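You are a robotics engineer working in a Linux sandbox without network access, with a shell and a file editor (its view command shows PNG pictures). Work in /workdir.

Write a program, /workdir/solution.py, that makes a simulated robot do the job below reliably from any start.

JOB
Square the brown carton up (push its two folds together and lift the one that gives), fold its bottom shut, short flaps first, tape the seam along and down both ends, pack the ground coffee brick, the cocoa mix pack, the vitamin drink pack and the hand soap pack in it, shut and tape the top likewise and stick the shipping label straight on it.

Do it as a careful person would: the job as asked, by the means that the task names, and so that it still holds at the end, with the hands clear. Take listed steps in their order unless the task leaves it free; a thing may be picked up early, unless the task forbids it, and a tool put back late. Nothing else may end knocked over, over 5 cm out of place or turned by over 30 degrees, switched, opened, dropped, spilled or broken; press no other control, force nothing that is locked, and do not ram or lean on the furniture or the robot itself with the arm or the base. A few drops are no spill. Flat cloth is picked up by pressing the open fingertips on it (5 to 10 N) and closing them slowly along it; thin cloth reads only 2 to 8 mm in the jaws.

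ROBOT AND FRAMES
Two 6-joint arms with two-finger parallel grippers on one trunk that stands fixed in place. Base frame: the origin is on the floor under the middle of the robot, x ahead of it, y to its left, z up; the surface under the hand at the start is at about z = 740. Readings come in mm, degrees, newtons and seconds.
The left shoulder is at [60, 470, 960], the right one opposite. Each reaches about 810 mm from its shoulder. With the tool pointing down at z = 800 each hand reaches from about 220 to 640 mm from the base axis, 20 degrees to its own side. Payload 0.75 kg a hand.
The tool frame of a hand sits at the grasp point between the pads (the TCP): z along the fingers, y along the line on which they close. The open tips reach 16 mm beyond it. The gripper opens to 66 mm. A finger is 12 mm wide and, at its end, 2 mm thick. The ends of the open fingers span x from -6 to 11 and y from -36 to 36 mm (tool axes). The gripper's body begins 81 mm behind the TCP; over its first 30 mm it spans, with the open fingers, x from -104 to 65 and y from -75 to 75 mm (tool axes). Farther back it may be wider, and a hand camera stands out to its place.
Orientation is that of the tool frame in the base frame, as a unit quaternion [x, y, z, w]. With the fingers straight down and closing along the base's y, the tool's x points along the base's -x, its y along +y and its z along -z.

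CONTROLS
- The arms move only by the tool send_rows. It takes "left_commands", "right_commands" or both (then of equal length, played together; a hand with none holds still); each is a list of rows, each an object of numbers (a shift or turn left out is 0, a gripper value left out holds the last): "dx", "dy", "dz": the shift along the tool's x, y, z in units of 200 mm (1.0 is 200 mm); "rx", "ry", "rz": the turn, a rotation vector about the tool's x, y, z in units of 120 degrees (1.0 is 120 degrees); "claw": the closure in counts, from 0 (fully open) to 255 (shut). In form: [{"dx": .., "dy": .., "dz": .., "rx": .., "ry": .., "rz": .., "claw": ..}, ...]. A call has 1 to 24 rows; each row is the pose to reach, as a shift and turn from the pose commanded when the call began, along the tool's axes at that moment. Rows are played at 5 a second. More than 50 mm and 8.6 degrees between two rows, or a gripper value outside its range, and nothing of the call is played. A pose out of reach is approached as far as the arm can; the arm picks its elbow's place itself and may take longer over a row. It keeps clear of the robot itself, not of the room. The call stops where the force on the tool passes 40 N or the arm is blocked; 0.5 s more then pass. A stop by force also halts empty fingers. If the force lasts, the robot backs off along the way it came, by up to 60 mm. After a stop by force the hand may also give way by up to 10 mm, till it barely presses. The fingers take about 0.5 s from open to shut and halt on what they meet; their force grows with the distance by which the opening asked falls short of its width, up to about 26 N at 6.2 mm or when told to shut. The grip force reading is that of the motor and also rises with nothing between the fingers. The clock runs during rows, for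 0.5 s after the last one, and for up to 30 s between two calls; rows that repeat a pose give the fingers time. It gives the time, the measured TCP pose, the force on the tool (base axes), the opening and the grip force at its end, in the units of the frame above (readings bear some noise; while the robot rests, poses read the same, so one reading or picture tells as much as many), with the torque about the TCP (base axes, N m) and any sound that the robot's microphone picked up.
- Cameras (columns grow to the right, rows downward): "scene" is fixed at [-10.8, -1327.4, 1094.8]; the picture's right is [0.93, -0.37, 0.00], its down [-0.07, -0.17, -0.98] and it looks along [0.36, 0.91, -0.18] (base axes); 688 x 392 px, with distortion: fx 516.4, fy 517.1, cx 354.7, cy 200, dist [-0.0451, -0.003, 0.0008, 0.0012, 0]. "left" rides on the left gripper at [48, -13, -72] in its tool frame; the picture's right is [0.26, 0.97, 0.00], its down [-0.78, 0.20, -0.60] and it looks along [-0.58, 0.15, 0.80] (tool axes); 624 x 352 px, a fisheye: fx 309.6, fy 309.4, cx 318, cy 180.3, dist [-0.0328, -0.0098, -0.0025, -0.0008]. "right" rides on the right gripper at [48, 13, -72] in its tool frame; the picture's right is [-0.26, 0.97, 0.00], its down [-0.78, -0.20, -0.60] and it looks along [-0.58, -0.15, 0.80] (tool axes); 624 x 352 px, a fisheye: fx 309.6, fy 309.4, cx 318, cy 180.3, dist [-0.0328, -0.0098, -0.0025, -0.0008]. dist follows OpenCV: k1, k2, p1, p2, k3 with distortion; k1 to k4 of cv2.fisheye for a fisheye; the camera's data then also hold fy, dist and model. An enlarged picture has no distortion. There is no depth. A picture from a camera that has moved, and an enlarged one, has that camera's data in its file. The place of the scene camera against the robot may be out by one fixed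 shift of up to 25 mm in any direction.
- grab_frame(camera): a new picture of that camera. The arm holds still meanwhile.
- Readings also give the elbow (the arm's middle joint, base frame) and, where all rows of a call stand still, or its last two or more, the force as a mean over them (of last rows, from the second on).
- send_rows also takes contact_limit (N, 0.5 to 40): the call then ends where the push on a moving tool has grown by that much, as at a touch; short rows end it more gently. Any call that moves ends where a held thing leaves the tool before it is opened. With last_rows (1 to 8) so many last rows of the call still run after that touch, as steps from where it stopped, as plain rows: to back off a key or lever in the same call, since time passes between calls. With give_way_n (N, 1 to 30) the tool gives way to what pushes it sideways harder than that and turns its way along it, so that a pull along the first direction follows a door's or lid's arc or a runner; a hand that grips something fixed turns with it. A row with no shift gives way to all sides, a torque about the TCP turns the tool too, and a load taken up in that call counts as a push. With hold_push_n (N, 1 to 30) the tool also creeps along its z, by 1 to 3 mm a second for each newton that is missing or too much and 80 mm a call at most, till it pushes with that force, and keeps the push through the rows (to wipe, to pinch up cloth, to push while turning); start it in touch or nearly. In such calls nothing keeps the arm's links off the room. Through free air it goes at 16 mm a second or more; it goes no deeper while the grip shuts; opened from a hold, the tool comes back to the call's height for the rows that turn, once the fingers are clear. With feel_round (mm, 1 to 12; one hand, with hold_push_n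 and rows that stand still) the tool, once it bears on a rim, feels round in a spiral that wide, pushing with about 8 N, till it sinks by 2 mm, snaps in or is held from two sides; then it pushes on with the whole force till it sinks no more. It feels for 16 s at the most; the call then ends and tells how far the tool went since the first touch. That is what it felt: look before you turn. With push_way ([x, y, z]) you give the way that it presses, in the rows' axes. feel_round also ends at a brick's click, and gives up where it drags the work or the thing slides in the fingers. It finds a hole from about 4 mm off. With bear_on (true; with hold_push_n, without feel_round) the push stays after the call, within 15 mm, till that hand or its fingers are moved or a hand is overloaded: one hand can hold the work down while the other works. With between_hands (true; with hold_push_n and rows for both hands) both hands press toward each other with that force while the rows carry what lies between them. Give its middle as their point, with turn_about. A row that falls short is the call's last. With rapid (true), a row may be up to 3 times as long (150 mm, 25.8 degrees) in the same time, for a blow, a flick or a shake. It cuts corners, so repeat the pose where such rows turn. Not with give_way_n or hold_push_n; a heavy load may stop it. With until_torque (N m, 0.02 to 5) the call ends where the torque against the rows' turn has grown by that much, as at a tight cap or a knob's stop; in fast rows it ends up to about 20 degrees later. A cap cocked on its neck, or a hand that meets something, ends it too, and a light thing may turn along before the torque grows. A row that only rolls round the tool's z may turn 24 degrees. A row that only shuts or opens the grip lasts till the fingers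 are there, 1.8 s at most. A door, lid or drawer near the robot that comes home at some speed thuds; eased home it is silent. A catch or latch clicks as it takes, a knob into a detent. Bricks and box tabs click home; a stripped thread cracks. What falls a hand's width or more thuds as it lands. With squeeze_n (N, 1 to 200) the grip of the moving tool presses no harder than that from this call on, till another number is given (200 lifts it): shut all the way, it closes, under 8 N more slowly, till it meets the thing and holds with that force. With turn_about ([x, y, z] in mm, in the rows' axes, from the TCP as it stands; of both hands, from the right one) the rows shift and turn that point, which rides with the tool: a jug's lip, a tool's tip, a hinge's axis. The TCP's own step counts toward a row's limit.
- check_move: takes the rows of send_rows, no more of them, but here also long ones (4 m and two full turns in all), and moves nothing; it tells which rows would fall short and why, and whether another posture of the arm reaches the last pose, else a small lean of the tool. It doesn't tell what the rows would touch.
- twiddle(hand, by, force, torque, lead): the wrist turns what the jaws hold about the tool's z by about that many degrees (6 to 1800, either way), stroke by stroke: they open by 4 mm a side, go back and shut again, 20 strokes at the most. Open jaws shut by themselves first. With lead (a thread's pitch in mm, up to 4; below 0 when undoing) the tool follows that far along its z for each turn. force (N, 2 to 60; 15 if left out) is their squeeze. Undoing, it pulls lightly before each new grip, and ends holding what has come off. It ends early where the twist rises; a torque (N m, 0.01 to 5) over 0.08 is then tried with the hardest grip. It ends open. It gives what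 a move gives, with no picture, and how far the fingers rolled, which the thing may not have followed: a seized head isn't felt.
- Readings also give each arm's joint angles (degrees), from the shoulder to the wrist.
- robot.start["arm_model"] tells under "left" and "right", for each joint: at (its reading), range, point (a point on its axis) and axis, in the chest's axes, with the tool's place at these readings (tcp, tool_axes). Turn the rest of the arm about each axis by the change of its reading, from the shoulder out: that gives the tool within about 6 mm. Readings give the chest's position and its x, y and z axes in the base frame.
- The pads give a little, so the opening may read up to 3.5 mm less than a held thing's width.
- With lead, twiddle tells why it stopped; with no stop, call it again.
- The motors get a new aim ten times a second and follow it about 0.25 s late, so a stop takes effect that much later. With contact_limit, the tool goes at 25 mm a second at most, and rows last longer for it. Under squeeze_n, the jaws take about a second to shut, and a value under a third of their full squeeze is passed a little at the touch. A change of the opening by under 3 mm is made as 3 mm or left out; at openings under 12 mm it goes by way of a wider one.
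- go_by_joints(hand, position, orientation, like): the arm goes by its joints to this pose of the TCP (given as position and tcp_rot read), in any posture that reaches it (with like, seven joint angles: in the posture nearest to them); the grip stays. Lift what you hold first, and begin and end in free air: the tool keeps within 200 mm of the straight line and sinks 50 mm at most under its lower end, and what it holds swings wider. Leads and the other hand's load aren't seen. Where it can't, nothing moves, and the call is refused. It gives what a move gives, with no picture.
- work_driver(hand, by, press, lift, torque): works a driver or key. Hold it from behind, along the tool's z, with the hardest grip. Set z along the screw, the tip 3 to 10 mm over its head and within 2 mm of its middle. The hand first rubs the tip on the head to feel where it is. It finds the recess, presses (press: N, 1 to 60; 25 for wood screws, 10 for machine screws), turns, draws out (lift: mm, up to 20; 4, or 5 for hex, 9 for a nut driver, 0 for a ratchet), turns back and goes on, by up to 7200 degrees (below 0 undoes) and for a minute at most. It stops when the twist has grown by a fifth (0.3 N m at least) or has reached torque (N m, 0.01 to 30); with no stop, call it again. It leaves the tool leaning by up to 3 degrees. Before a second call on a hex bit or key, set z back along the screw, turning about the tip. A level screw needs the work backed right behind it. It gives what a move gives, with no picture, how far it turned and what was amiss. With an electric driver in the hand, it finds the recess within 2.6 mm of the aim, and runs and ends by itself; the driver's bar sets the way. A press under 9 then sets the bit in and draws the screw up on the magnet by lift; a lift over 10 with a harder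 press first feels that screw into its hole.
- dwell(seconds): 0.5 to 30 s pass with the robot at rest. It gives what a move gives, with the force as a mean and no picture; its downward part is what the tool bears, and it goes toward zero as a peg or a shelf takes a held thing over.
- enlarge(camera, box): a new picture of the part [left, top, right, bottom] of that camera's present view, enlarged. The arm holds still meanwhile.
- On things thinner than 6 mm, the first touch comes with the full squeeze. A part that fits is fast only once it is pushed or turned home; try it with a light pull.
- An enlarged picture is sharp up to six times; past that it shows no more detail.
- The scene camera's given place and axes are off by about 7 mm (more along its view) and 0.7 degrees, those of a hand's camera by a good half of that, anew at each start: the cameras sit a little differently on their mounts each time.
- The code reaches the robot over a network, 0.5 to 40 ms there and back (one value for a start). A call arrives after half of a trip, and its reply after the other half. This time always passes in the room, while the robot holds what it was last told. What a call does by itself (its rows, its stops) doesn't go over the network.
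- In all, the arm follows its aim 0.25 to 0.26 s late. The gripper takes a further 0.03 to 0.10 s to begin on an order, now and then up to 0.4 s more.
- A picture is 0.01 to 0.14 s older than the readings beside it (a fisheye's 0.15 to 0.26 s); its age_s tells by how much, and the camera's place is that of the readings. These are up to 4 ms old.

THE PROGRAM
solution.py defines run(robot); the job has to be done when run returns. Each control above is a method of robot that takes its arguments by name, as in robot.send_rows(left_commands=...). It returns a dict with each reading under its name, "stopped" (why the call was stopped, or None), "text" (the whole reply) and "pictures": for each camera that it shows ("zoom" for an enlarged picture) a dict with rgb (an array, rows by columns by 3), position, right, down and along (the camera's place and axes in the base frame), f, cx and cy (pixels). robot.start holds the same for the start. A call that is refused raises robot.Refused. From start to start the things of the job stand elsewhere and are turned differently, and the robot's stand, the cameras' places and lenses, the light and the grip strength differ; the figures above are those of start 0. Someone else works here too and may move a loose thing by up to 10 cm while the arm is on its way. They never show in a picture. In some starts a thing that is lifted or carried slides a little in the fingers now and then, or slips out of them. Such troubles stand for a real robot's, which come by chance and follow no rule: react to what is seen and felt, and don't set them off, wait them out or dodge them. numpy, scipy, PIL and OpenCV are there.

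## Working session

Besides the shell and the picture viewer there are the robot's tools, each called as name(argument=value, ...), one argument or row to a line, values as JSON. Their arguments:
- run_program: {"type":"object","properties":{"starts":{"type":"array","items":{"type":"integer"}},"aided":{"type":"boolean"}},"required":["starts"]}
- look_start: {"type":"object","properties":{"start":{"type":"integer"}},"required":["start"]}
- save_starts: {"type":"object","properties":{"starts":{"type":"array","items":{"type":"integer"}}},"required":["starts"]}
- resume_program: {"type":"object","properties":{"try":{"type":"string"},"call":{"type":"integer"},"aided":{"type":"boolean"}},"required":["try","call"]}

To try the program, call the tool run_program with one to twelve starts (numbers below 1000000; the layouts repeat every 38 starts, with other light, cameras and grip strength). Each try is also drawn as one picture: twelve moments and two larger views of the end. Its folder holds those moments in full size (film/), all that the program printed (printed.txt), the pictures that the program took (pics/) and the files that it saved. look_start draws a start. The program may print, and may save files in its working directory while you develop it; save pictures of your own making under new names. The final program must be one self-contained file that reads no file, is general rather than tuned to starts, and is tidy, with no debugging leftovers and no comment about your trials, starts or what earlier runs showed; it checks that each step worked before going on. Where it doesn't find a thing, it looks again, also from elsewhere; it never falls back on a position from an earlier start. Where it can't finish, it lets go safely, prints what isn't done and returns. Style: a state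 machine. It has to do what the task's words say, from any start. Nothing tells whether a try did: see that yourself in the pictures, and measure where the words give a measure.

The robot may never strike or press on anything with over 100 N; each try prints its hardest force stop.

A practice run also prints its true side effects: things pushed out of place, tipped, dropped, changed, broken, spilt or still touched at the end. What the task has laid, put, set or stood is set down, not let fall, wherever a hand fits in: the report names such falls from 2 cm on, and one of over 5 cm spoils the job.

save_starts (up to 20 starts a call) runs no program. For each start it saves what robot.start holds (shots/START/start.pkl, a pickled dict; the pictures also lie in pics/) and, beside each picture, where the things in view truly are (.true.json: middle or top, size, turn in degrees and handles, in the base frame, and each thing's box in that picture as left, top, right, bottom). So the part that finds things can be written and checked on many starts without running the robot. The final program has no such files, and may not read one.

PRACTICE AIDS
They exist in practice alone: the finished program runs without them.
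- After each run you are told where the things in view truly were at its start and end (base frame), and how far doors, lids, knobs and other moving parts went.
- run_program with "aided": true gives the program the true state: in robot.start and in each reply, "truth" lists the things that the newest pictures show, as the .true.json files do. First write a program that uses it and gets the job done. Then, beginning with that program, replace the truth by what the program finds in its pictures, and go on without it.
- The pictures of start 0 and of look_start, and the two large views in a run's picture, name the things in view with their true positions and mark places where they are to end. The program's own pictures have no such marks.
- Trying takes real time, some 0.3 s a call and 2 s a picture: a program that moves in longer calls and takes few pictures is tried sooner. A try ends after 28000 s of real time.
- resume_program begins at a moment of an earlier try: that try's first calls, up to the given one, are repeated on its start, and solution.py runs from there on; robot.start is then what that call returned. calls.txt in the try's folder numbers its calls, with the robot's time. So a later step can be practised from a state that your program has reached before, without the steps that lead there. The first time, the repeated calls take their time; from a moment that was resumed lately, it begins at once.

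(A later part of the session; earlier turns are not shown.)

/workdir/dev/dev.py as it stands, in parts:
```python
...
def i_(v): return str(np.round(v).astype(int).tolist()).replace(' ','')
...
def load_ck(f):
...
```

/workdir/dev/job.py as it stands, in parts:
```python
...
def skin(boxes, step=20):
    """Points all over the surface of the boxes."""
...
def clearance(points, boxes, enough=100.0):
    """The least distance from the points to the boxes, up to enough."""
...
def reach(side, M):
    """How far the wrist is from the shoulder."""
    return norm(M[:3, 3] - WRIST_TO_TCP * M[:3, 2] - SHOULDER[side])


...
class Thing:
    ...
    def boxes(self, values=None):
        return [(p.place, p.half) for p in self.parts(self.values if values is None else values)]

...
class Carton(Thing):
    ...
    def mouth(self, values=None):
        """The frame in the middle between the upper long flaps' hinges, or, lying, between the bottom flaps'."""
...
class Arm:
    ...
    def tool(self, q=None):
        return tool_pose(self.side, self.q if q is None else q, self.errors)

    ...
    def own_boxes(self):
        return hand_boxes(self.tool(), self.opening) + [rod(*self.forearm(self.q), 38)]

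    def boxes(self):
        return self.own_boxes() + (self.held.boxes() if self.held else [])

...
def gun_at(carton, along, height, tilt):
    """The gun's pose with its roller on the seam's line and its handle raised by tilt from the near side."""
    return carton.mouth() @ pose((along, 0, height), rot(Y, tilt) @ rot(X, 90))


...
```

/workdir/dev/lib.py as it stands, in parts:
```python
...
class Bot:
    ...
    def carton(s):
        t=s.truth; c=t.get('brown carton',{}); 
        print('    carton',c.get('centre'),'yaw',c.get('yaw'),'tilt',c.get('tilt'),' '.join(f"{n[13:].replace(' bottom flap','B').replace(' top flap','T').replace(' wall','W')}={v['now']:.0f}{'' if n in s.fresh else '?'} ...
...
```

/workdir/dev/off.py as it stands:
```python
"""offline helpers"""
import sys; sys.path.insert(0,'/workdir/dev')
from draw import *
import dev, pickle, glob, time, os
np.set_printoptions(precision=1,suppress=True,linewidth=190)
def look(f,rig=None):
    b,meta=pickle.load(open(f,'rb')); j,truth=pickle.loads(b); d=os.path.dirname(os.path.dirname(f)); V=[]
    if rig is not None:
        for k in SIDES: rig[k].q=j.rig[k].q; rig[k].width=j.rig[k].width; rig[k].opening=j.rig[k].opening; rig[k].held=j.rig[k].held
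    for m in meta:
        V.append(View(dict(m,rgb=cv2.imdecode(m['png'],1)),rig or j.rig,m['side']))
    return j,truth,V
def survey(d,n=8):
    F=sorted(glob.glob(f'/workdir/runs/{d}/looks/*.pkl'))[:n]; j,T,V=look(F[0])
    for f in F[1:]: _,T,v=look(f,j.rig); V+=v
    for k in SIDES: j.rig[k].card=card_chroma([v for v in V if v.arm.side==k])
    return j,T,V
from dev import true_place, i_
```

run_program(
  starts=[0,2,5,1,4,6,7,8],
  aided=true,
)

```text
start 0: the program ran to its end; ended at 1334 s after 746 calls; force stops 0; side effects: none; picture: runs/092_start0/film.png
truly, at the start (base frame, mm): brown carton middle [420.0, -235.0, 742.0], turned -90.0 degrees; ground coffee brick middle [357.0, -82.0, 760.0], turned -180.0 degrees; brown carton inside top [375.0, -235.0, 818.0], turned -90.0 degrees; cocoa mix pack middle [340.0, 152.0, 758.0], turned -61.0 degrees; vitamin drink pack middle [445.0, -30.0, 755.0], turned -90.0 degrees; hand soap pack middle [308.0, 38.0, 755.0], turned -145.0 degrees; shipping label middle [545.0, 0.0, 815.0], turned -90.0 degrees; label feeder middle [571.0, 0.0, 777.0], turned -90.0 degrees; brown carton back wall middle [420.0, -385.0, 751.0], turned to 178.0 degrees (shut 90.0, open 0.0); brown carton back bottom flap middle [331.0, -385.0, 751.0], turned to 0.0 degrees (shut 90.0, open 0.0); brown carton front bottom flap middle [331.0, -235.0, 742.0], turned to 0.0 degrees (shut 90.0, open 0.0); brown carton left wall middle [420.0, -200.0, 748.0], turned to 2.0 degrees (shut 90.0, open 0.0); brown carton left bottom flap middle [335.0, -200.0, 748.0], turned to 0.0 degrees (shut 90.0, open 0.0); brown carton right wall middle [420.0, -420.0, 744.0], turned to 2.0 degrees (shut 90.0, open 0.0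); brown carton right bottom flap middle [335.0, -420.0, 744.0], turned to -0.0 degrees (shut 90.0, open 0.0); brown carton back top flap middle [509.0, -385.0, 751.0], turned to 0.0 degrees (shut 90.0, open 0.0)
truly, at the end (base frame, mm): brown carton middle [394.0, -109.0, 792.0], turned -21.0 degrees; shipping label middle [387.0, -143.0, 845.0], turned -107.0 degrees; brown carton back top flap middle [358.0, -219.0, 843.0], turned to 90.0 degrees (shut 90.0, open 0.0); brown carton right top flap middle [437.0, -210.0, 839.0], turned to 90.0 degrees (shut 90.0, open 0.0); brown carton back wall middle [344.0, -254.0, 792.0], turned to 92.5 degrees (shut 90.0, open 0.0); brown carton right wall middle [474.0, -223.0, 792.0], turned to 87.5 degrees (shut 90.0, open 0.0); brown carton front top flap middle [381.0, -145.0, 843.0], turned to 90.3 degrees (shut 90.0, open 0.0); red tape gun middle [434.0, -623.0, 769.0], turned 10.0 degrees; brown carton left wall middle [265.0, -141.0, 792.0], turned to 87.5 degrees (shut 90.0, open 0.0); brown carton front bottom flap middle [381.0, -145.0, 742.0], turned to 90.0 degrees (shut 90.0, open 0.0)
truly, parts that move: brown carton back wall turns from 90 (shut) to 0 (open) degrees: 178 at the start, 45 to 178 on the way, 92.5 at the end; brown carton back bottom flap turns from 90 (shut) to 0 (open) degrees: 0 at the start, -66.7 to 90.7 on the way, 90 at the end; brown carton front bottom flap turns from 90 (shut) to 0 (open) degrees: 0 at the start, -65.9 to 90.3 on the way, 90 at the end; brown carton left wall turns from 90 (shut) to 0 (open) degrees: 2 at the start, 2 to 135 on the way, 87.5 at the end; brown carton left bottom flap turns from 90 (shut) to 0 (open) degrees: 0 at the start, 0 to 131.1 on the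 way, 89.7 at the end; brown carton right wall turns from 90 (shut) to 0 (open) degrees: 2 at the start, 2 to 135 on the way, 87.5 at the end; brown carton right bottom flap turns from 90 (shut) to 0 (open) degrees: -0 at the start, -0 to 128.2 on the way, 89.7 at the end; brown carton back top flap turns from 90 (shut) to 0 (open) degrees: 0 at the start, -63.8 to 90.3 on the way, 90 at the end

start 2: the program ran to its end; ended at 568 s after 303 calls; force stops 0; side effects: none; picture: runs/092_start2/film.png
truly, at the start (base frame, mm): brown carton middle [406.0, -326.0, 742.0], turned -102.0 degrees; ground coffee brick middle [336.0, -91.0, 760.0], turned 156.0 degrees; brown carton inside top [363.0, -316.0, 818.0], turned -102.0 degrees; cocoa mix pack middle [331.0, 96.0, 758.0], turned -79.0 degrees; vitamin drink pack middle [446.0, -118.0, 755.0], turned -96.0 degrees; hand soap pack middle [454.0, 99.0, 755.0], turned -102.0 degrees; shipping label middle [537.0, -42.0, 815.0], turned -95.0 degrees; brown carton back bottom flap middle [288.0, -453.0, 751.0], turned to 0.0 degrees (shut 90.0, open 0.0); brown carton back wall middle [375.0, -472.0, 751.0], turned to 178.0 degrees (shut 90.0, open 0.0); brown carton front bottom flap middle [320.0, -307.0, 742.0], turned to 0.0 degrees (shut 90.0, open 0.0); brown carton left bottom flap middle [331.0, -273.0, 748.0], turned to 0.0 degrees (shut 90.0, open 0.0); brown carton left wall middle [414.0, -291.0, 748.0], turned to 2.0 degrees (shut 90.0, open 0.0); brown carton back top flap middle [461.0, -491.0, 751.0], turned to 0.0 degrees (shut 90.0, open 0.0); brown carton front top flap middle [493.0, -345.0, 742.0], turned to 0.0 degrees (shut 90.0, open 0.0); brown carton left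 top flap middle [497.0, -309.0, 748.0], turned to 0.0 degrees (shut 90.0, open 0.0); label feeder middle [563.0, -44.0, 777.0], turned -95.0 degrees
truly, at the end (base frame, mm): brown carton middle [431.0, 151.0, 806.0], turned 174.0 degrees; ground coffee brick middle [294.0, 250.0, 760.0], turned 7.0 degrees; cocoa mix pack middle [519.0, 223.0, 758.0], turned 1.0 degrees; vitamin drink pack middle [641.0, 223.0, 755.0], turned 1.0 degrees; hand soap pack middle [404.0, 254.0, 755.0], turned 4.0 degrees; shipping label middle [537.0, -42.0, 815.0], turned -96.0 degrees; brown carton left bottom flap middle [470.0, 215.0, 906.0], turned to 0.0 degrees (shut 90.0, open 0.0); brown carton back bottom flap middle [302.0, 222.0, 904.0], turned to 0.2 degrees (shut 90.0, open 0.0); brown carton front bottom flap middle [432.0, 238.0, 825.0], turned to 0.8 degrees (shut 90.0, open 0.0); brown carton left wall middle [469.0, 132.0, 888.0], turned to 53.3 degrees (shut 90.0, open 0.0); brown carton right bottom flap middle [264.0, 236.0, 821.0], turned to -0.0 degrees (shut 90.0, open 0.0); brown carton back wall middle [301.0, 135.0, 885.0], turned to 126.7 degrees (shut 90.0, open 0.0); carton leaflet middle [697.0, -427.0, 873.0], turned -86.0 degrees; brown carton right wall middle [263.0, 153.0, 803.0], turned to 53.3 degrees (shut 90.0, open 0.0); brown carton left top flap middle [468.0, 50.0, 869.0], turned to 0.3 degrees (shut 90.0, open 0.0); brown carton back top flap middle [300.0, 48.0, 865.0], turned to 0.5 degrees (shut 90.0, open 0.0)
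truly, parts that move: brown carton back bottom flap turns from 90 (shut) to 0 (open) degrees: 0 at the start, -11.6 to 7.9 on the way, 0.2 at the end; brown carton back wall turns from 90 (shut) to 0 (open) degrees: 178 at the start, 45 to 178 on the way, 126.7 at the end; brown carton front bottom flap turns from 90 (shut) to 0 (open) degrees: 0 at the start, 0 to 0.8 on the way, 0.8 at the end; brown carton left bottom flap turns from 90 (shut) to 0 (open) degrees: 0 at the start, 0 to 0 on the way, 0 at the end; brown carton left wall turns from 90 (shut) to 0 (open) degrees: 2 at the start, 2 to 135 on the way, 53.3 at the end; brown carton back top flap turns from 90 (shut) to 0 (open) degrees: 0 at the start, -2.9 to 0.5 on the way, 0.5 at the end; brown carton front top flap turns from 90 (shut) to 0 (open) degrees: 0 at the start, 0 to 2.1 on the way, 2 at the end; brown carton left top flap turns from 90 (shut) to 0 (open) degrees: 0 at the start, 0 to 6.5 on the way, 0.3 at the end

start 5: the program ran to its end; ended at 938 s after 543 calls; force stops 0; side effects: none; picture: runs/092_start5/film.png
truly, at the start (base frame, mm): brown carton middle [414.0, -76.0, 742.0], turned -67.0 degrees; ground coffee brick middle [351.0, 153.0, 760.0], turned 85.0 degrees; brown carton inside top [373.0, -93.0, 818.0], turned -67.0 degrees; cocoa mix pack middle [387.0, 307.0, 758.0], turned 129.0 degrees; vitamin drink pack middle [478.0, 152.0, 755.0], turned 86.0 degrees; hand soap pack middle [585.0, 290.0, 755.0], turned -43.0 degrees; shipping label middle [643.0, 143.0, 815.0], turned -72.0 degrees; brown carton left bottom flap middle [322.0, -76.0, 748.0], turned to 0.0 degrees (shut 90.0, open 0.0); brown carton front bottom flap middle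 [332.0, -110.0, 742.0], turned to 0.0 degrees (shut 90.0, open 0.0); brown carton left wall middle [400.0, -44.0, 748.0], turned to 2.0 degrees (shut 90.0, open 0.0); brown carton back bottom flap middle [390.0, -249.0, 751.0], turned to 0.0 degrees (shut 90.0, open 0.0); brown carton back wall middle [472.0, -214.0, 751.0], turned to 178.0 degrees (shut 90.0, open 0.0); brown carton right bottom flap middle [407.0, -279.0, 744.0], turned to -0.0 degrees (shut 90.0, open 0.0); brown carton left top flap middle [478.0, -11.0, 748.0], turned to 0.0 degrees (shut 90.0, open 0.0); brown carton right wall middle [485.0, -247.0, 744.0], turned to 2.0 degrees (shut 90.0, open 0.0); brown carton front top flap middle [496.0, -42.0, 742.0], turned to 0.0 degrees (shut 90.0, open 0.0)
truly, at the end (base frame, mm): brown carton middle [426.0, -4.0, 866.0], turned 171.0 degrees; brown carton inside top [414.0, -79.0, 911.0], turned 171.0 degrees; vitamin drink pack middle [380.0, 451.0, 755.0], turned -179.0 degrees; hand soap pack middle [585.0, 290.0, 755.0], turned -43.0 degrees; shipping label middle [643.0, 143.0, 815.0], turned -72.0 degrees; brown carton back bottom flap middle [401.0, -124.0, 940.0], turned to 52.9 degrees (shut 90.0, open 0.0); brown carton back wall middle [396.0, -154.0, 866.0], turned to 92.4 degrees (shut 90.0, open 0.0); red tape gun middle [510.0, -525.0, 769.0], turned 15.0 degrees; brown carton left bottom flap middle [484.0, -89.0, 914.0], turned to 88.7 degrees (shut 90.0, open 0.0); brown carton right bottom flap middle [338.0, -69.0, 914.0], turned to 88.7 degrees (shut 90.0, open 0.0); brown carton left wall middle [522.0, -96.0, 866.0], turned to 87.6 degrees (shut 90.0, open 0.0); brown carton back top flap middle [396.0, -154.0, 778.0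], turned to 1.2 degrees (shut 90.0, open 0.0); brown carton front bottom flap middle [421.0, -34.0, 940.0], turned to 53.0 degrees (shut 90.0, open 0.0); brown carton right wall middle [301.0, -62.0, 866.0], turned to 87.6 degrees (shut 90.0, open 0.0); brown carton left top flap middle [522.0, -96.0, 782.0], turned to 0.0 degrees (shut 90.0, open 0.0)
truly, parts that move: brown carton left bottom flap turns from 90 (shut) to 0 (open) degrees: 0 at the start, 0 to 130.6 on the way, 88.7 at the end; brown carton front bottom flap turns from 90 (shut) to 0 (open) degrees: 0 at the start, -55.3 to 90.3 on the way, 53 at the end; brown carton left wall turns from 90 (shut) to 0 (open) degrees: 2 at the start, 2 to 135 on the way, 87.6 at the end; brown carton back bottom flap turns from 90 (shut) to 0 (open) degrees: 0 at the start, -54.8 to 90.6 on the way, 52.9 at the end; brown carton back wall turns from 90 (shut) to 0 (open) degrees: 178 at the start, 45 to 178 on the way, 92.4 at the end; brown carton right bottom flap turns from 90 (shut) to 0 (open) degrees: -0 at the start, -0 to 124.2 on the way, 88.7 at the end; brown carton left top flap turns from 90 (shut) to 0 (open) degrees: 0 at the start, 0 to 0 on the way, 0 at the end; brown carton right wall turns from 90 (shut) to 0 (open) degrees: 2 at the start, 2 to 135 on the way, 87.6 at the end

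start 1: the program ran to its end; ended at 1530 s after 874 calls; force stops 0; side effects: none; picture: runs/092_start1/film.png
truly, at the start (base frame, mm): brown carton middle [376.0, -158.0, 742.0], turned -96.0 degrees; ground coffee brick middle [384.0, 50.0, 760.0], turned -168.0 degrees; brown carton inside top [331.0, -153.0, 818.0], turned -96.0 degrees; cocoa mix pack middle [295.0, 154.0, 758.0], turned 106.0 degrees; vitamin drink pack middle [415.0, 155.0, 755.0], turned 139.0 degrees; hand soap pack middle [520.0, 242.0, 755.0], turned 55.0 degrees; shipping label middle [534.0, 83.0, 815.0], turned -103.0 degrees; brown carton left wall middle [379.0, -123.0, 748.0], turned to 2.0 degrees (shut 90.0, open 0.0); brown carton left top flap middle [464.0, -132.0, 748.0], turned to 0.0 degrees (shut 90.0, open 0.0); brown carton left bottom flap middle [295.0, -114.0, 748.0], turned to 0.0 degrees (shut 90.0, open 0.0); brown carton front top flap middle [464.0, -167.0, 742.0], turned to 0.0 degrees (shut 90.0, open 0.0); brown carton front bottom flap middle [287.0, -148.0, 742.0], turned to 0.0 degrees (shut 90.0, open 0.0); brown carton back wall middle [360.0, -307.0, 751.0], turned to 178.0 degrees (shut 90.0, open 0.0); brown carton back top flap middle [448.0, -316.0, 751.0], turned to 0.0 degrees (shut 90.0, open 0.0); brown carton back bottom flap middle [272.0, -297.0, 751.0], turned to 0.0 degrees (shut 90.0, open 0.0); label feeder middle [560.0, 78.0, 777.0], turned -103.0 degrees
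truly, at the end (base frame, mm): brown carton middle [374.0, 9.0, 792.0], turned -15.0 degrees; shipping label middle [534.0, 83.0, 815.0], turned -103.0 degrees; red tape gun middle [517.0, -563.0, 769.0], turned -1.0 degrees; brown carton back top flap middle [349.0, -104.0, 843.0], turned to 90.3 degrees (shut 90.0, open 0.0); brown carton right top flap middle [427.0, -86.0, 839.0], turned to 90.0 degrees (shut 90.0, open 0.0); brown carton back wall middle [339.0, -141.0, 792.0], turned to 92.3 degrees (shut 90.0, open 0.0); brown carton right wall middle [465.0, -95.0, 792.0], turned to 87.7 degrees (shut 90.0, open 0.0); brown carton front top flap middle [364.0, -28.0, 843.0], turned to 90.3 degrees (shut 90.0, open 0.0); brown carton left top flap middle [286.0, -45.0, 839.0], turned to 90.0 degrees (shut 90.0, open 0.0); brown carton back bottom flap middle [349.0, -104.0, 742.0], turned to 90.0 degrees (shut 90.0, open 0.0)
truly, parts that move: brown carton left wall turns from 90 (shut) to 0 (open) degrees: 2 at the start, 2 to 135 on the way, 87.7 at the end; brown carton left top flap turns from 90 (shut) to 0 (open) degrees: 0 at the start, 0 to 126.8 on the way, 90 at the end; brown carton left bottom flap turns from 90 (shut) to 0 (open) degrees: 0 at the start, 0 to 129.6 on the way, 89.7 at the end; brown carton front top flap turns from 90 (shut) to 0 (open) degrees: 0 at the start, -67.6 to 90.3 on the way, 90.3 at the end; brown carton front bottom flap turns from 90 (shut) to 0 (open) degrees: 0 at the start, -67.3 to 90.3 on the way, 90 at the end; brown carton back wall turns from 90 (shut) to 0 (open) degrees: 178 at the start, 45 to 178 on the way, 92.3 at the end; brown carton back top flap turns from 90 (shut) to 0 (open) degrees: 0 at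 the start, -66.8 to 90.6 on the way, 90.3 at the end; brown carton back bottom flap turns from 90 (shut) to 0 (open) degrees: 0 at the start, -66.4 to 90.7 on the way, 90 at the end

start 4: the program ran to its end; ended at 1334 s after 756 calls; force stops 0; side effects: none; picture: runs/092_start4/film.png
truly, at the start (base frame, mm): brown carton middle [328.0, -158.0, 742.0], turned -72.0 degrees; ground coffee brick middle [342.0, 27.0, 760.0], turned -19.0 degrees; brown carton inside top [285.0, -172.0, 818.0], turned -72.0 degrees; cocoa mix pack middle [216.0, 130.0, 758.0], turned -87.0 degrees; vitamin drink pack middle [327.0, 227.0, 755.0], turned 149.0 degrees; hand soap pack middle [417.0, 124.0, 755.0], turned -6.0 degrees; shipping label middle [542.0, 39.0, 815.0], turned -83.0 degrees; brown carton back wall middle [374.0, -300.0, 751.0], turned to 178.0 degrees (shut 90.0, open 0.0); brown carton left top flap middle [398.0, -98.0, 748.0], turned to 0.0 degrees (shut 90.0, open 0.0); brown carton left wall middle [317.0, -124.0, 748.0], turned to 2.0 degrees (shut 90.0, open 0.0); label feeder middle [568.0, 42.0, 777.0], turned -83.0 degrees; brown carton back top flap middle [459.0, -273.0, 751.0], turned to 0.0 degrees (shut 90.0, open 0.0); brown carton back bottom flap middle [290.0, -328.0, 751.0], turned to 0.0 degrees (shut 90.0, open 0.0); brown carton front top flap middle [412.0, -130.0, 742.0], turned to 0.0 degrees (shut 90.0, open 0.0); brown carton front bottom flap middle [243.0, -185.0, 742.0], turned to 0.0 degrees (shut 90.0, open 0.0); brown carton left bottom flap middle [236.0, -151.0, 748.0], turned to 0.0 degrees (shut 90.0, open 0.0)
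truly, at the end (base frame, mm): brown carton middle [401.0, -92.0, 792.0], turned -19.0 degrees; shipping label middle [396.0, -127.0, 845.0], turned -110.0 degrees; brown carton back top flap middle [370.0, -203.0, 843.0], turned to 90.0 degrees (shut 90.0, open 0.0); brown carton right top flap middle [448.0, -190.0, 839.0], turned to 90.0 degrees (shut 90.0, open 0.0); red tape gun middle [432.0, -492.0, 769.0], turned 16.0 degrees; brown carton back wall middle [357.0, -239.0, 792.0], turned to 92.5 degrees (shut 90.0, open 0.0); brown carton right wall middle [485.0, -201.0, 792.0], turned to 87.5 degrees (shut 90.0, open 0.0); brown carton front top flap middle [388.0, -128.0, 843.0], turned to 90.3 degrees (shut 90.0, open 0.0); brown carton left top flap middle [310.0, -141.0, 839.0], turned to 90.0 degrees (shut 90.0, open 0.0); brown carton left wall middle [273.0, -130.0, 792.0], turned to 87.5 degrees (shut 90.0, open 0.0); brown carton front bottom flap middle [388.0, -128.0, 742.0], turned to 90.0 degrees (shut 90.0, open 0.0)
truly, parts that move: brown carton back wall turns from 90 (shut) to 0 (open) degrees: 178 at the start, 45 to 178 on the way, 92.5 at the end; brown carton left top flap turns from 90 (shut) to 0 (open) degrees: 0 at the start, 0 to 128.5 on the way, 90 at the end; brown carton left wall turns from 90 (shut) to 0 (open) degrees: 2 at the start, 2 to 135 on the way, 87.5 at the end; brown carton back top flap turns from 90 (shut) to 0 (open) degrees: 0 at the start, -73.3 to 90.6 on the way, 90 at the end; brown carton back bottom flap turns from 90 (shut) to 0 (open) degrees: 0 at the start, -67.4 to 90.7 on the way, 90 at the end; brown carton front top flap turns from 90 (shut) to 0 (open) degrees: 0 at the start, -72.7 to 90.3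 on the way, 90.3 at the end; brown carton front bottom flap turns from 90 (shut) to 0 (open) degrees: 0 at the start, -68.1 to 90.3 on the way, 90 at the end; brown carton left bottom flap turns from 90 (shut) to 0 (open) degrees: 0 at the start, 0 to 130.5 on the way, 89.7 at the end

start 6: the program ran to its end; ended at 1543 s after 876 calls; force stops 0; side effects: none; picture: runs/092_start6/film.png
truly, at the start (base frame, mm): brown carton middle [450.0, -263.0, 742.0], turned -78.0 degrees; ground coffee brick middle [326.0, -60.0, 760.0], turned 19.0 degrees; brown carton inside top [406.0, -272.0, 818.0], turned -78.0 degrees; cocoa mix pack middle [316.0, 46.0, 758.0], turned -158.0 degrees; vitamin drink pack middle [435.0, 65.0, 755.0], turned 141.0 degrees; hand soap pack middle [317.0, 169.0, 755.0], turned 8.0 degrees; shipping label middle [589.0, -33.0, 815.0], turned -122.0 degrees; brown carton left bottom flap middle [359.0, -246.0, 748.0], turned to 0.0 degrees (shut 90.0, open 0.0); brown carton front bottom flap middle [363.0, -281.0, 742.0], turned to 0.0 degrees (shut 90.0, open 0.0); brown carton left wall middle [442.0, -228.0, 748.0], turned to 2.0 degrees (shut 90.0, open 0.0); brown carton back bottom flap middle [394.0, -428.0, 751.0], turned to 0.0 degrees (shut 90.0, open 0.0); brown carton left top flap middle [525.0, -210.0, 748.0], turned to 0.0 degrees (shut 90.0, open 0.0); brown carton front top flap middle [537.0, -244.0, 742.0], turned to 0.0 degrees (shut 90.0, open 0.0); brown carton back wall middle [481.0, -409.0, 751.0], turned to 178.0 degrees (shut 90.0, open 0.0); brown carton right bottom flap middle [406.0, -461.0, 744.0], turned to -0.0 degrees (shut 90.0, open 0.0); brown carton right wall middle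 [489.0, -444.0, 744.0], turned to 2.0 degrees (shut 90.0, open 0.0)
truly, at the end (base frame, mm): brown carton middle [382.0, -37.0, 792.0], turned -17.0 degrees; shipping label middle [377.0, -70.0, 845.0], turned -104.0 degrees; brown carton back top flap middle [353.0, -149.0, 843.0], turned to 90.0 degrees (shut 90.0, open 0.0); brown carton right top flap middle [432.0, -135.0, 839.0], turned to 90.0 degrees (shut 90.0, open 0.0); brown carton back wall middle [342.0, -185.0, 792.0], turned to 92.3 degrees (shut 90.0, open 0.0); brown carton right wall middle [469.0, -145.0, 792.0], turned to 87.7 degrees (shut 90.0, open 0.0); brown carton front top flap middle [371.0, -73.0, 843.0], turned to 90.3 degrees (shut 90.0, open 0.0); brown carton left top flap middle [292.0, -88.0, 839.0], turned to 90.0 degrees (shut 90.0, open 0.0); red tape gun middle [526.0, -650.0, 769.0], turned 8.0 degrees; brown carton back bottom flap middle [353.0, -149.0, 742.0], turned to 90.0 degrees (shut 90.0, open 0.0)
truly, parts that move: brown carton left bottom flap turns from 90 (shut) to 0 (open) degrees: 0 at the start, 0 to 129.7 on the way, 89.7 at the end; brown carton front bottom flap turns from 90 (shut) to 0 (open) degrees: 0 at the start, -66.2 to 90.3 on the way, 90 at the end; brown carton left wall turns from 90 (shut) to 0 (open) degrees: 2 at the start, 2 to 135 on the way, 87.7 at the end; brown carton back bottom flap turns from 90 (shut) to 0 (open) degrees: 0 at the start, -65.6 to 90.7 on the way, 90 at the end; brown carton left top flap turns from 90 (shut) to 0 (open) degrees: 0 at the start, 0 to 128.1 on the way, 90 at the end; brown carton front top flap turns from 90 (shut) to 0 (open) degrees: 0 at the start, -63.7 to 90.3 on the way, 90.3 at the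 end; brown carton back wall turns from 90 (shut) to 0 (open) degrees: 178 at the start, 45 to 178 on the way, 92.3 at the end; brown carton right bottom flap turns from 90 (shut) to 0 (open) degrees: -0 at the start, -0 to 137.3 on the way, 89.7 at the end

start 7: the program ran to its end; ended at 1301 s after 713 calls; force stops 0; side effects: none; picture: runs/092_start7/film.png
truly, at the start (base frame, mm): brown carton middle [384.0, -114.0, 742.0], turned -75.0 degrees; ground coffee brick middle [351.0, 131.0, 760.0], turned -41.0 degrees; brown carton inside top [341.0, -125.0, 818.0], turned -75.0 degrees; cocoa mix pack middle [363.0, 274.0, 758.0], turned -157.0 degrees; vitamin drink pack middle [486.0, 156.0, 755.0], turned 175.0 degrees; hand soap pack middle [556.0, 236.0, 755.0], turned 24.0 degrees; shipping label middle [651.0, 111.0, 815.0], turned -103.0 degrees; brown carton left wall middle [375.0, -80.0, 748.0], turned to 2.0 degrees (shut 90.0, open 0.0); brown carton back wall middle [423.0, -258.0, 751.0], turned to 178.0 degrees (shut 90.0, open 0.0); brown carton front bottom flap middle [299.0, -137.0, 742.0], turned to 0.0 degrees (shut 90.0, open 0.0); brown carton left bottom flap middle [293.0, -102.0, 748.0], turned to 0.0 degrees (shut 90.0, open 0.0); brown carton front top flap middle [470.0, -91.0, 742.0], turned to 0.0 degrees (shut 90.0, open 0.0); brown carton back bottom flap middle [337.0, -281.0, 751.0], turned to 0.0 degrees (shut 90.0, open 0.0); brown carton left top flap middle [457.0, -58.0, 748.0], turned to 0.0 degrees (shut 90.0, open 0.0); brown carton back top flap middle [509.0, -235.0, 751.0], turned to 0.0 degrees (shut 90.0, open 0.0); brown carton right wall middle [432.0, -293.0, 744.0], turned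 to 2.0 degrees (shut 90.0, open 0.0)
truly, at the end (base frame, mm): brown carton middle [393.0, -2.0, 792.0], turned -9.0 degrees; shipping label middle [393.0, -39.0, 845.0], turned -98.0 degrees; red tape gun middle [489.0, -525.0, 769.0], turned -4.0 degrees; brown carton back top flap middle [380.0, -117.0, 843.0], turned to 89.9 degrees (shut 90.0, open 0.0); brown carton back wall middle [374.0, -155.0, 792.0], turned to 92.4 degrees (shut 90.0, open 0.0); brown carton right top flap middle [456.0, -92.0, 839.0], turned to 90.0 degrees (shut 90.0, open 0.0); brown carton right wall middle [494.0, -97.0, 792.0], turned to 87.6 degrees (shut 90.0, open 0.0); brown carton left top flap middle [311.0, -65.0, 839.0], turned to 90.0 degrees (shut 90.0, open 0.0); brown carton front top flap middle [387.0, -40.0, 843.0], turned to 90.3 degrees (shut 90.0, open 0.0); brown carton back bottom flap middle [380.0, -117.0, 742.0], turned to 90.0 degrees (shut 90.0, open 0.0)
truly, parts that move: brown carton left wall turns from 90 (shut) to 0 (open) degrees: 2 at the start, 2 to 135 on the way, 87.6 at the end; brown carton back wall turns from 90 (shut) to 0 (open) degrees: 178 at the start, 45 to 178 on the way, 92.4 at the end; brown carton front bottom flap turns from 90 (shut) to 0 (open) degrees: 0 at the start, -55.8 to 90.3 on the way, 90 at the end; brown carton left bottom flap turns from 90 (shut) to 0 (open) degrees: 0 at the start, 0 to 132.5 on the way, 89.7 at the end; brown carton front top flap turns from 90 (shut) to 0 (open) degrees: 0 at the start, -53.2 to 90.3 on the way, 90.3 at the end; brown carton back bottom flap turns from 90 (shut) to 0 (open) degrees: 0 at the start, -54.6 to 90.7 on the way, 90 at the end; brown carton left top flap turns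 from 90 (shut) to 0 (open) degrees: 0 at the start, 0 to 126.4 on the way, 90 at the end; brown carton back top flap turns from 90 (shut) to 0 (open) degrees: 0 at the start, -53.8 to 90.3 on the way, 89.9 at the end

start 8: the program ran to its end; ended at 1430 s after 795 calls; force stops 0; side effects: none; picture: runs/092_start8/film.png
truly, at the start (base frame, mm): brown carton middle [478.0, -128.0, 742.0], turned -116.0 degrees; ground coffee brick middle [313.0, 79.0, 760.0], turned -5.0 degrees; brown carton inside top [438.0, -108.0, 818.0], turned -116.0 degrees; cocoa mix pack middle [305.0, 197.0, 758.0], turned 96.0 degrees; vitamin drink pack middle [424.0, 95.0, 755.0], turned -67.0 degrees; hand soap pack middle [556.0, 200.0, 755.0], turned -63.0 degrees; shipping label middle [582.0, 77.0, 815.0], turned -92.0 degrees; brown carton back bottom flap middle [332.0, -223.0, 751.0], turned to 0.0 degrees (shut 90.0, open 0.0); brown carton front bottom flap middle [398.0, -88.0, 742.0], turned to 0.0 degrees (shut 90.0, open 0.0); brown carton left bottom flap middle [417.0, -59.0, 748.0], turned to 0.0 degrees (shut 90.0, open 0.0); brown carton right bottom flap middle [319.0, -256.0, 744.0], turned to -0.0 degrees (shut 90.0, open 0.0); brown carton back wall middle [411.0, -262.0, 751.0], turned to 178.0 degrees (shut 90.0, open 0.0); brown carton left wall middle [494.0, -97.0, 748.0], turned to 2.0 degrees (shut 90.0, open 0.0); brown carton back top flap middle [491.0, -302.0, 751.0], turned to 0.0 degrees (shut 90.0, open 0.0); brown carton front top flap middle [557.0, -168.0, 742.0], turned to 0.0 degrees (shut 90.0, open 0.0); brown carton left top flap middle [570.0, -134.0, 748.0], turned to 0.0 degrees (shut 90.0, open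 0.0)
truly, at the end (base frame, mm): brown carton middle [392.0, -11.0, 792.0], turned -16.0 degrees; brown carton inside top [370.0, -85.0, 748.0], turned -16.0 degrees; shipping label middle [388.0, -49.0, 845.0], turned -106.0 degrees; red tape gun middle [454.0, -560.0, 769.0], turned 32.0 degrees; brown carton back top flap middle [365.0, -123.0, 843.0], turned to 90.0 degrees (shut 90.0, open 0.0); brown carton right top flap middle [444.0, -107.0, 839.0], turned to 90.0 degrees (shut 90.0, open 0.0); brown carton back wall middle [355.0, -160.0, 792.0], turned to 92.2 degrees (shut 90.0, open 0.0); brown carton right wall middle [481.0, -117.0, 792.0], turned to 87.8 degrees (shut 90.0, open 0.0); brown carton front top flap middle [381.0, -48.0, 843.0], turned to 90.3 degrees (shut 90.0, open 0.0); brown carton left top flap middle [303.0, -64.0, 839.0], turned to 90.0 degrees (shut 90.0, open 0.0); carton leaflet middle [785.0, -313.0, 873.0], turned -74.0 degrees
truly, parts that move: brown carton back bottom flap turns from 90 (shut) to 0 (open) degrees: 0 at the start, -53.8 to 90.7 on the way, 90 at the end; brown carton front bottom flap turns from 90 (shut) to 0 (open) degrees: 0 at the start, -54.4 to 90.3 on the way, 90 at the end; brown carton left bottom flap turns from 90 (shut) to 0 (open) degrees: 0 at the start, 0 to 131.9 on the way, 89.7 at the end; brown carton right bottom flap turns from 90 (shut) to 0 (open) degrees: -0 at the start, -0 to 126.7 on the way, 89.7 at the end; brown carton back wall turns from 90 (shut) to 0 (open) degrees: 178 at the start, 45 to 178 on the way, 92.2 at the end; brown carton left wall turns from 90 (shut) to 0 (open) degrees: 2 at the start, 2 to 135 on the way, 87.8 at the end; brown carton back top flap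 turns from 90 (shut) to 0 (open) degrees: 0 at the start, -68.6 to 90.5 on the way, 90 at the end; brown carton front top flap turns from 90 (shut) to 0 (open) degrees: 0 at the start, -66.1 to 90.3 on the way, 90.3 at the end
```

```bash
cd /workdir; python3 an/sum.py 092 22
```

```text
== 092_start0 calls 723 t 1301 make_room6 slide_car3 square_up1 fold_shor6 tape_seam2 turn_over1 pack5 clear_way2
  [40 t=90 MAKE_ROOM]
  43 see cocoa  61/68 by [0,0,0] err[-11,5,0]
  50 see cocoa  47/50 by [1,-1,0,1,-2,1] err[-12,5,-2]
  [54 t=111 MAKE_ROOM]
  57 see cocoa  46/46 by [0,0,1] err[-12,5,0]
  68 see hand s 61/63 by [4,0,0,-1,0,0] err[-12,5,-1]
  [73 t=136 MAKE_ROOM]
  76 see hand s 36/36 by [-1,-1,0] err[-12,5,0]
  91 see ground 29/60 by [2,0,0,-1,0,-1] err[-12,5,0]
  [95 t=174 MAKE_ROOM]
  98 see ground 46/46 by [-1,-1,-1] err[-12,5,0]
  [105 t=201 MAKE_ROOM]
  108 see vitami 49/50 by [3,-2,0] err[-11,4,0]
  111 see vitami 56/61 by [0,1,0] err[-11,5,0]
  120 see vitami 51/58 by [0,0,0,1,-2,1] err[-11,5,-1]
  [127 t=230 MAKE_ROOM]
  130 see vitami 40/40 by [0,-1,1] err[-11,5,0]
  [393 t=736 PACK]
  406 see ground 55/55 by [0,-1,0] err[-12,4,0]
  [425 t=789 PACK]
  438 see cocoa  32/45 by [-1,-1,0] err[-13,5,1]
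  [454 t=832 PACK]
== 092_start1 calls 870 t 1521 make_room4 slide_car4 square_up1 fold_shor6 tape_seam3 turn_over1 pack5 recover5
  [637 t=1161 PUT_GUN_BACK]
  643 see tape g 13/26 by [3,-1,-1,0,-2,0] err[-2,0,11]
  [651 t=1187 CHECK_TAPE]
  The tape has a gap at the far end and the near end
  [693 t=1251 TAPE_SEAM]
  ! 696 stopped in row 6 (right hand): the held thing left the tool; the commanded pose is now the measured one
  TAPE_SEAM: stopped in row 6 (right hand): the held thing left the tool; the commanded pose is now the measured one
  [726 t=1298 CHECK_TAPE]
  The tape has a gap at the far end and the near end
  CHECK_TAPE: the long flaps do not go down
  [755 t=1349 CHECK_TAPE]
  The tape has a gap at the far end and the near end
  CHECK_TAPE: the long flaps do not go down
  [784 t=1394 CHECK_TAPE]
  The tape has a gap at the far end and the near end
  CHECK_TAPE: the long flaps do not go down
  [813 t=1438 CHECK_TAPE]
  The tape has a gap at the far end and the near end
  CHECK_TAPE: the long flaps do not go down
  [842 t=1483 CHECK_TAPE]
  The tape has a gap at the far end and the near end
  CHECK_TAPE: the long flaps do not go down
== 092_start2 calls 300 t 556 make_room6 slide_car3 square_up2 recover4
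  [201 t=370 CHECK_SQUARE]
  213 insp 0.46 tube [354,-66,-105,61,0,0,0,0] err [-34,-51,-84,-28,0,0,0,0] tilt 104
  [228 t=420 CHECK_SQUARE]
  CHECK_SQUARE: the carton is not to be seen as it should be
  [243 t=449 CHECK_SQUARE]
  CHECK_SQUARE: the carton is not to be seen as it should be
  [258 t=478 CHECK_SQUARE]
  CHECK_SQUARE: the carton is not to be seen as it should be
  [273 t=508 CHECK_SQUARE]
  CHECK_SQUARE: the carton is not to be seen as it should be
  [288 t=537 CHECK_SQUARE]
  CHECK_SQUARE: the carton is not to be seen as it should be
  [300 t=556 GIVE_UP]
  Not done: taping the bottom, packing the ground coffee brick, packing the cocoa mix pack, packing the vitamin drink pack, packing the hand soap pack, 
== 092_start4 calls 733 t 1298 make_room5 slide_car3 square_up1 fold_shor6 tape_seam2 turn_over1 pack6 clear_way2
  [156 t=271 CHECK_SQUARE]
  162 insp 0.78 tube [335,-137,-84,83,0,0,0,0] err [1,-16,0,6,0,0,0,0]
  [377 t=704 PACK]
  390 see ground BAD 13/55 by [3,0,1] err[65,1,1]
  [733 t=1298 PRESS_LABEL]
  The job is done.
== 092_start5 calls 531 t 914 make_room5 recover6 slide_car5 square_up1 fold_shor4 tape_seam5
  [40 t=90 MAKE_ROOM]
  ! 49 heard: thud
  ! 49 stopped in row 6 (left hand): the held thing left the tool; the commanded pose is now the measured one
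  MAKE_ROOM: stopped in row 6 (left hand): the held thing left the tool; the commanded pose is now the measured one
  [72 t=140 MAKE_ROOM]
  ! 83 stopped in row 6 (left hand): the held thing left the tool; the commanded pose is now the measured one
  MAKE_ROOM: stopped in row 6 (left hand): the held thing left the tool; the commanded pose is now the measured one
  [179 t=316 CHECK_SQUARE]
  185 insp 0.78 tube [360,-148,-85,84,0,0,0,0] err [-2,-17,-1,6,0,0,0,0]
  [307 t=559 TAPE_SEAM]
  TAPE_SEAM: the right arm cannot reach [ 157.  -44. 1002.]
  [313 t=570 PUT_GUN_BACK]
  317 see tape g 15/23 by [1,0,2,0,0,-2] err[10,4,-1]
  [361 t=646 TAPE_SEAM]
  TAPE_SEAM: the right arm cannot reach [ 160.  -45. 1001.]
  [418 t=735 TAPE_SEAM]
  TAPE_SEAM: the right arm cannot reach [ 161.  -44. 1001.]
  [473 t=823 TAPE_SEAM]
  TAPE_SEAM: the right arm cannot reach [ 161.  -41. 1001.]
  [493 t=848 CHECK_TAPE]
  499 insp 0.63 uptur [410,-80,-8,87,90,76,57,52] err [-3,0,0,0,1,-13,4,-1]
  [529 t=913 TAPE_SEAM]
== 092_start6 calls 853 t 1507 make_room6 slide_car4 square_up1 fold_shor6 tape_seam3 turn_over1 pack5 clear_way2
  [0 t=0 LOOK_ROUND]
  39 see tape g BAD 21/53 by [4,7,3] err[-8,-14,-6]
  42 see tape g BAD 22/52 by [4,7,4] err[-4,-4,0]
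  45 see tape g BAD 12/31 by [0,1,0] err[-136,158,-59]
  [201 t=336 CHECK_SQUARE]
  207 insp 0.74 tube [358,-142,-86,83,0,0,0,0] err [3,-18,0,5,0,0,0,0]
  [693 t=1236 CHECK_TAPE]
  The tape has a gap at the near end
  [853 t=1507 PRESS_LABEL]
  The job is done.
== 092_start7 calls 690 t 1266 make_room4 slide_car3 square_up1 fold_shor6 tape_seam2 turn_over1 pack5 clear_way1
  [690 t=1266 PRESS_LABEL]
  The job is done.
== 092_start8 calls 772 t 1394 make_room4 slide_car3 square_up1 fold_shor6 tape_seam3 turn_over1 pack5 clear_way2
  [290 t=525 PUT_GUN_BACK]
  296 see tape g 13/20 by [2,-2,-3,-2,-10,0] err[15,-1,-1]
  [604 t=1110 PUT_GUN_BACK]
  610 see tape g 14/23 by [0,-1,1,0,3,-2] err[17,0,1]
  [617 t=1132 CHECK_TAPE]
  The tape has a gap at the near end
  [772 t=1394 PRESS_LABEL]
  The job is done.
```

```bash
cd /workdir && awk '/^5[89][0-9] t=|^6[0-9][0-9] t=/{p=1} /^755 t=/{p=0} p' runs/092_start1/out.txt | cut -c1-130 | grep -v 'heard: rip' | head -60; tail -n 22 runs/092_start0/out.txt | cut -c1-130;  tail -n 12 runs/092_start6/out.txt | cut -c1-130
```

```text
583 t=1066 FETCH_GUN
  589 insp 0.86 uprig [355,-60,-15,92,90,90,90,90] err [0,0,1,-1,0,0,0,0] 
  592 see tape g 61/67 [657,-613,0] by [-1,0,0] err[0,4,1]
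  595 see tape g 75/88 [658,-615,-1] by [1,-1,0] err[1,3,0]
600 t=1089 TAPE_SEAM
   aim -20.0
   aim -1.0
   aim -2.0
   ! 622 heard: snap, rip, rip
   ! 633 heard: snap
637 t=1161 PUT_GUN_BACK
  643 see tape g 13/26 [3,-1,-1,0,-2,0] by [3,-1,-1,0,-2,0] err[-2,0,11]
  651 see tape g 60/68 [660,-613,0] by [-1,-2,0] err[2,4,1]
651 t=1187 CHECK_TAPE
  657 insp 0.76 uprig [355,-61,-15,92,90,90,90,90] err [0,0,1,0,0,0,0,0] 
   gains [0 1 9]
   gains [ 2  1 12]
   gains [42 -1 13]
   gains [67 -1 24]
   gains [11  9 15 23 30 31 34 37 38 38 34 32]
The tape has a gap at the far end and the near end
   lag span [-2.  2.  4.]
676 t=1228 FETCH_GUN
  682 insp 0.80 uprig [358,-65,-15,91,90,90,90,90] err [1,1,0,-1,0,0,0,0] 
  685 see tape g 60/67 [660,-614,0] by [-1,0,0] err[2,4,1]
  688 see tape g 77/88 [661,-615,-1] by [1,-1,0] err[2,3,0]
693 t=1251 TAPE_SEAM
   ! 696 stopped in row 6 (right hand): the held thing left the tool; the commanded pose is now the measured one
TAPE_SEAM: stopped in row 6 (right hand): the held thing left the tool; the commanded pose is now the measured one
696 t=1256 RECOVER
701 t=1269 PUT_GUN_BACK
  704 see tape g 49/61 [688,-624,3] by [3,7,3] err[1,4,1]
  707 see tape g 77/92 [688,-625,2] by [0,-2,-1] err[1,3,0]
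713 t=1286 PUT_GUN_BACK
  718 see tape g BAD 12/28 [2,-1,4,-1,-6,1] by [2,-1,4,-1,-6,1] err[5,4,2]
  726 see tape g 64/70 [659,-613,-1] by [-1,-2,-1] err[1,4,0]
726 t=1298 CHECK_TAPE
  732 insp 0.79 uprig [356,-65,-15,92,90,90,90,90] err [-1,1,0,0,0,0,0,0] 
   gains [ 0  0 15]
   gains [ 1  0 15]
   gains [39  1 12]
   gains [66  0 22]
   gains [12  9 15 23 27 30 33 37 38 38 33 32]
The tape has a gap at the far end and the near end
   lag span [-2. -1. 14.]
CHECK_TAPE: the long flaps do not go down
751 t=1340 RECOVER
   ! 642 heard: snap
645 t=1165 PUT_GUN_BACK
  650 see tape g BAD 4/18 [1,-1,-1,0,-1,0] by [1,-1,-1,0,-1,0] err[-4,17,13]
  658 see tape g 66/73 [576,-640,11] by [0,2,1] err[-7,9,1]
658 t=1189 CHECK_TAPE
  664 insp 0.66 uprig [352,-78,-16,92,90,90,90,90] err [-10,4,0,-1,0,0,0,0] 
   gains [45 58 60]
   gains [39 37 41]
   gains [20 12 22 35 41 47 51 51 48 46 39 28]
673 t=1214 CLEAR_WAY
  679 insp 0.72 uprig [351,-78,-16,92,90,90,90,90] err [-11,4,0,-1,0,0,0,0] 
  683 see label  49/60 [535,6,1] by [-3,-3,6] err[-10,6,0]
692 t=1242 CLEAR_WAY
  698 insp 0.77 uprig [361,-179,-21,92,90,90,90,90] err [-10,4,1,-1,0,0,0,0] 
  702 see label  49/60 [535,7,1] by [0,-4,6] err[-10,7,0]
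702 t=1256 FETCH_LABEL
708 t=1271 STICK_LABEL
  712 see shippi 49/49 [1,-2,-1,1,0,1] by [1,-2,-1,1,0,1] err[-9,3,1]
723 t=1301 PRESS_LABEL
  742 insp 0.66 uprig [360,-178,-21,92,90,90,90,90] err [-10,4,0,-1,0,0,0,0] 
  745 see shippi 50/50 [377,-139,-17] by [4,3,4] err[-10,4,0]
The job is done.
  809 insp 0.75 uprig [358,-90,-17,92,90,90,90,90] err [3,-4,0,0,0,0,0,0] 
  813 see label  47/60 [591,-36,-32] by [-2,0,-2] err[2,-3,0]
821 t=1450 CLEAR_WAY
  827 insp 0.73 uprig [366,-117,-18,92,90,90,90,90] err [3,-5,0,0,0,0,0,0] 
  831 see label  47/60 [591,-36,-32] by [-1,0,-2] err[2,-3,0]
831 t=1464 FETCH_LABEL
837 t=1476 STICK_LABEL
  842 see shippi 46/46 [2,-1,1,1,0,1] by [2,-1,1,1,0,1] err[3,-6,2]
853 t=1507 PRESS_LABEL
  872 insp 0.62 uprig [366,-116,-18,92,90,90,90,90] err [4,-4,-1,0,0,0,0,0] 
  875 see shippi 48/48 [381,-75,-14] by [3,3,3] err[4,-5,0]
The job is done.
```

```bash
cd /workdir && python3 - <<'E'
import sys; sys.path.insert(0,'dev')
from off import *
for p in ('0583','0676','0751'):
    f=glob.glob(f'runs/092_start1/ck/{p}*')[0]; j,T=dev.load_ck(f); a=j.rig[LEFT]; F=inv(j.carton.mouth())
    print(p,'q',a.q,'goal',a.goal_q,'trim',a.trim,'F',a.force,'w',a.width,'tips',[at(F@a.tool(),END+s*33*Y) for s in (-1,1)],a.forces)
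    print('   clear',[round(clearance(skin([b],10),FURNITURE[1:]+j.feeder.boxes())) for b in a.own_boxes()])
f=glob.glob('runs/092_start5/ck/0307*')[0]; j,T=dev.load_ck(f); print(j.carton.values,j.closing_spot)
h=j.rig[RIGHT].held
for pl in TAPE_WAY+((-124,-50,58),(-140,-35,58),(-150,80,50),(-112,9,68)):
    M=gun_at(j.carton,*pl)@GUN_GRIP; print(pl,i_(M[:3,3]),round(reach(RIGHT,M)))
E
grep -A12 '^307 t' runs/092_start5/out.txt | cut -c1-120; awk '/^17[0-9] t=|^18[0-9] t=|^19[0-9] t=/{p=1} /^243 t=/{p=0} p' runs/092_start2/out.txt | cut -c1-130
```

```text
0583 q [ 72.3  30.3  93.4 -42.1  31.2  68.7] goal [ 72.1  31.2  92.9 -42.6  30.8  69.1] trim [-0.   0.3 -0.2 -0.  -0.2 -0.1] F [-5.   8.9 27.8] w 65.1 tips [array([-76.5, -29.9,   7.1]), array([-53.9,  32.1,   7.1])] [(array([ -0.,  -0., -14.]), array([ 0.,  0., 16.]))]
   clear [81, 70, 59, 56, 100, 100, 100, 100, 74, 100, 44, 91, 100]
0676 q [ 73.6  30.2  93.4 -43.3  33.5  73. ] goal [ 73.5  31.1  93.  -44.2  32.9  73.4] trim [-0.   0.3 -0.2 -0.  -0.2 -0.1] F [-5.4  7.3 26.2] w 64.8 tips [array([-75.9, -29.3,   7.5]), array([-53.7,  32.8,   7.2])] [(array([ -0.,  -0., -14.]), array([ 0.,  0., 16.]))]
   clear [76, 66, 55, 54, 100, 100, 100, 97, 75, 100, 41, 91, 100]
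0751 q [ 73.7  30.3  91.5 -42.3  34.3  71.8] goal [ 73.5  31.8  91.6 -43.6  33.6  73. ] trim [-0.   0.3 -0.2 -0.  -0.2 -0.1] F [ 0.  -2.1  2.4] w 65.8 tips [array([-75.3, -32.8,  17.2]), array([-52.7,  29.2,  16.4])] [(array([ -0.,  -0., -14.]), array([ 0.,  0., 16.]))]
   clear [80, 72, 62, 62, 100, 100, 100, 100, 84, 100, 49, 99, 100]
[407.2 -84.1  -6.8  86.8  90.   90.   90.   90. ] [390. -80. -11.]
(150, 40, 85) [575,-94,1141] 598
(145, -48, 85) [570,-93,1053] 558
(120, 30, 85) [545,-90,1131] 570
(0, 13, 77) [401,-73,1115] 452
(-130, 13, 66) [237,-54,1110] 366
(-125, -50, 36) [158,-44,1001] 282
(-124, -50, 58) [218,-52,1039] 313
(-140, -35, 58) [202,-50,1054] 319
(-150, 80, 50) [169,-46,1158] 379
(-112, 9, 68) [261,-57,1107] 372
307 t=559 TAPE_SEAM
TAPE_SEAM: the right arm cannot reach [ 157.  -44. 1002.]
309 t=560 RECOVER
313 t=570 PUT_GUN_BACK
  317 see tape g 15/23 [1,0,2,0,0,-2] by [1,0,2,0,0,-2] err[10,4,-1]
  324 see tape g 56/73 [654,-523,20] by [1,-1,0] err[-4,-1,0]
324 t=581 CHECK_TAPE
  330 insp 0.66 uptur [408,-80,-7,87,91,87,57,52] err [-3,0,0,0,2,-1,4,-1] 
330 t=590 FOLD_LONG_FLAPS
   lag right [ 1.  1. -3.]
   lag left [-1.  2. -2.]
   lag span [-7.  2.  4.]
344 t=621 FETCH_GUN
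183 t=331 CHECK_SQUARE
  189 insp 0.78 tube [336,-118,-88,82,0,0,0,0] err [-1,-11,-1,4,0,0,0,0] 
189 t=338 STAND_UP
201 t=370 CHECK_SQUARE
  213 insp 0.46 tube [354,-66,-105,61,0,0,0,0] err [-34,-51,-84,-28,0,0,0,0] tilt 104
213 t=386 SQUARE_UP
228 t=420 CHECK_SQUARE
CHECK_SQUARE: the carton is not to be seen as it should be
240 t=440 RECOVER
```

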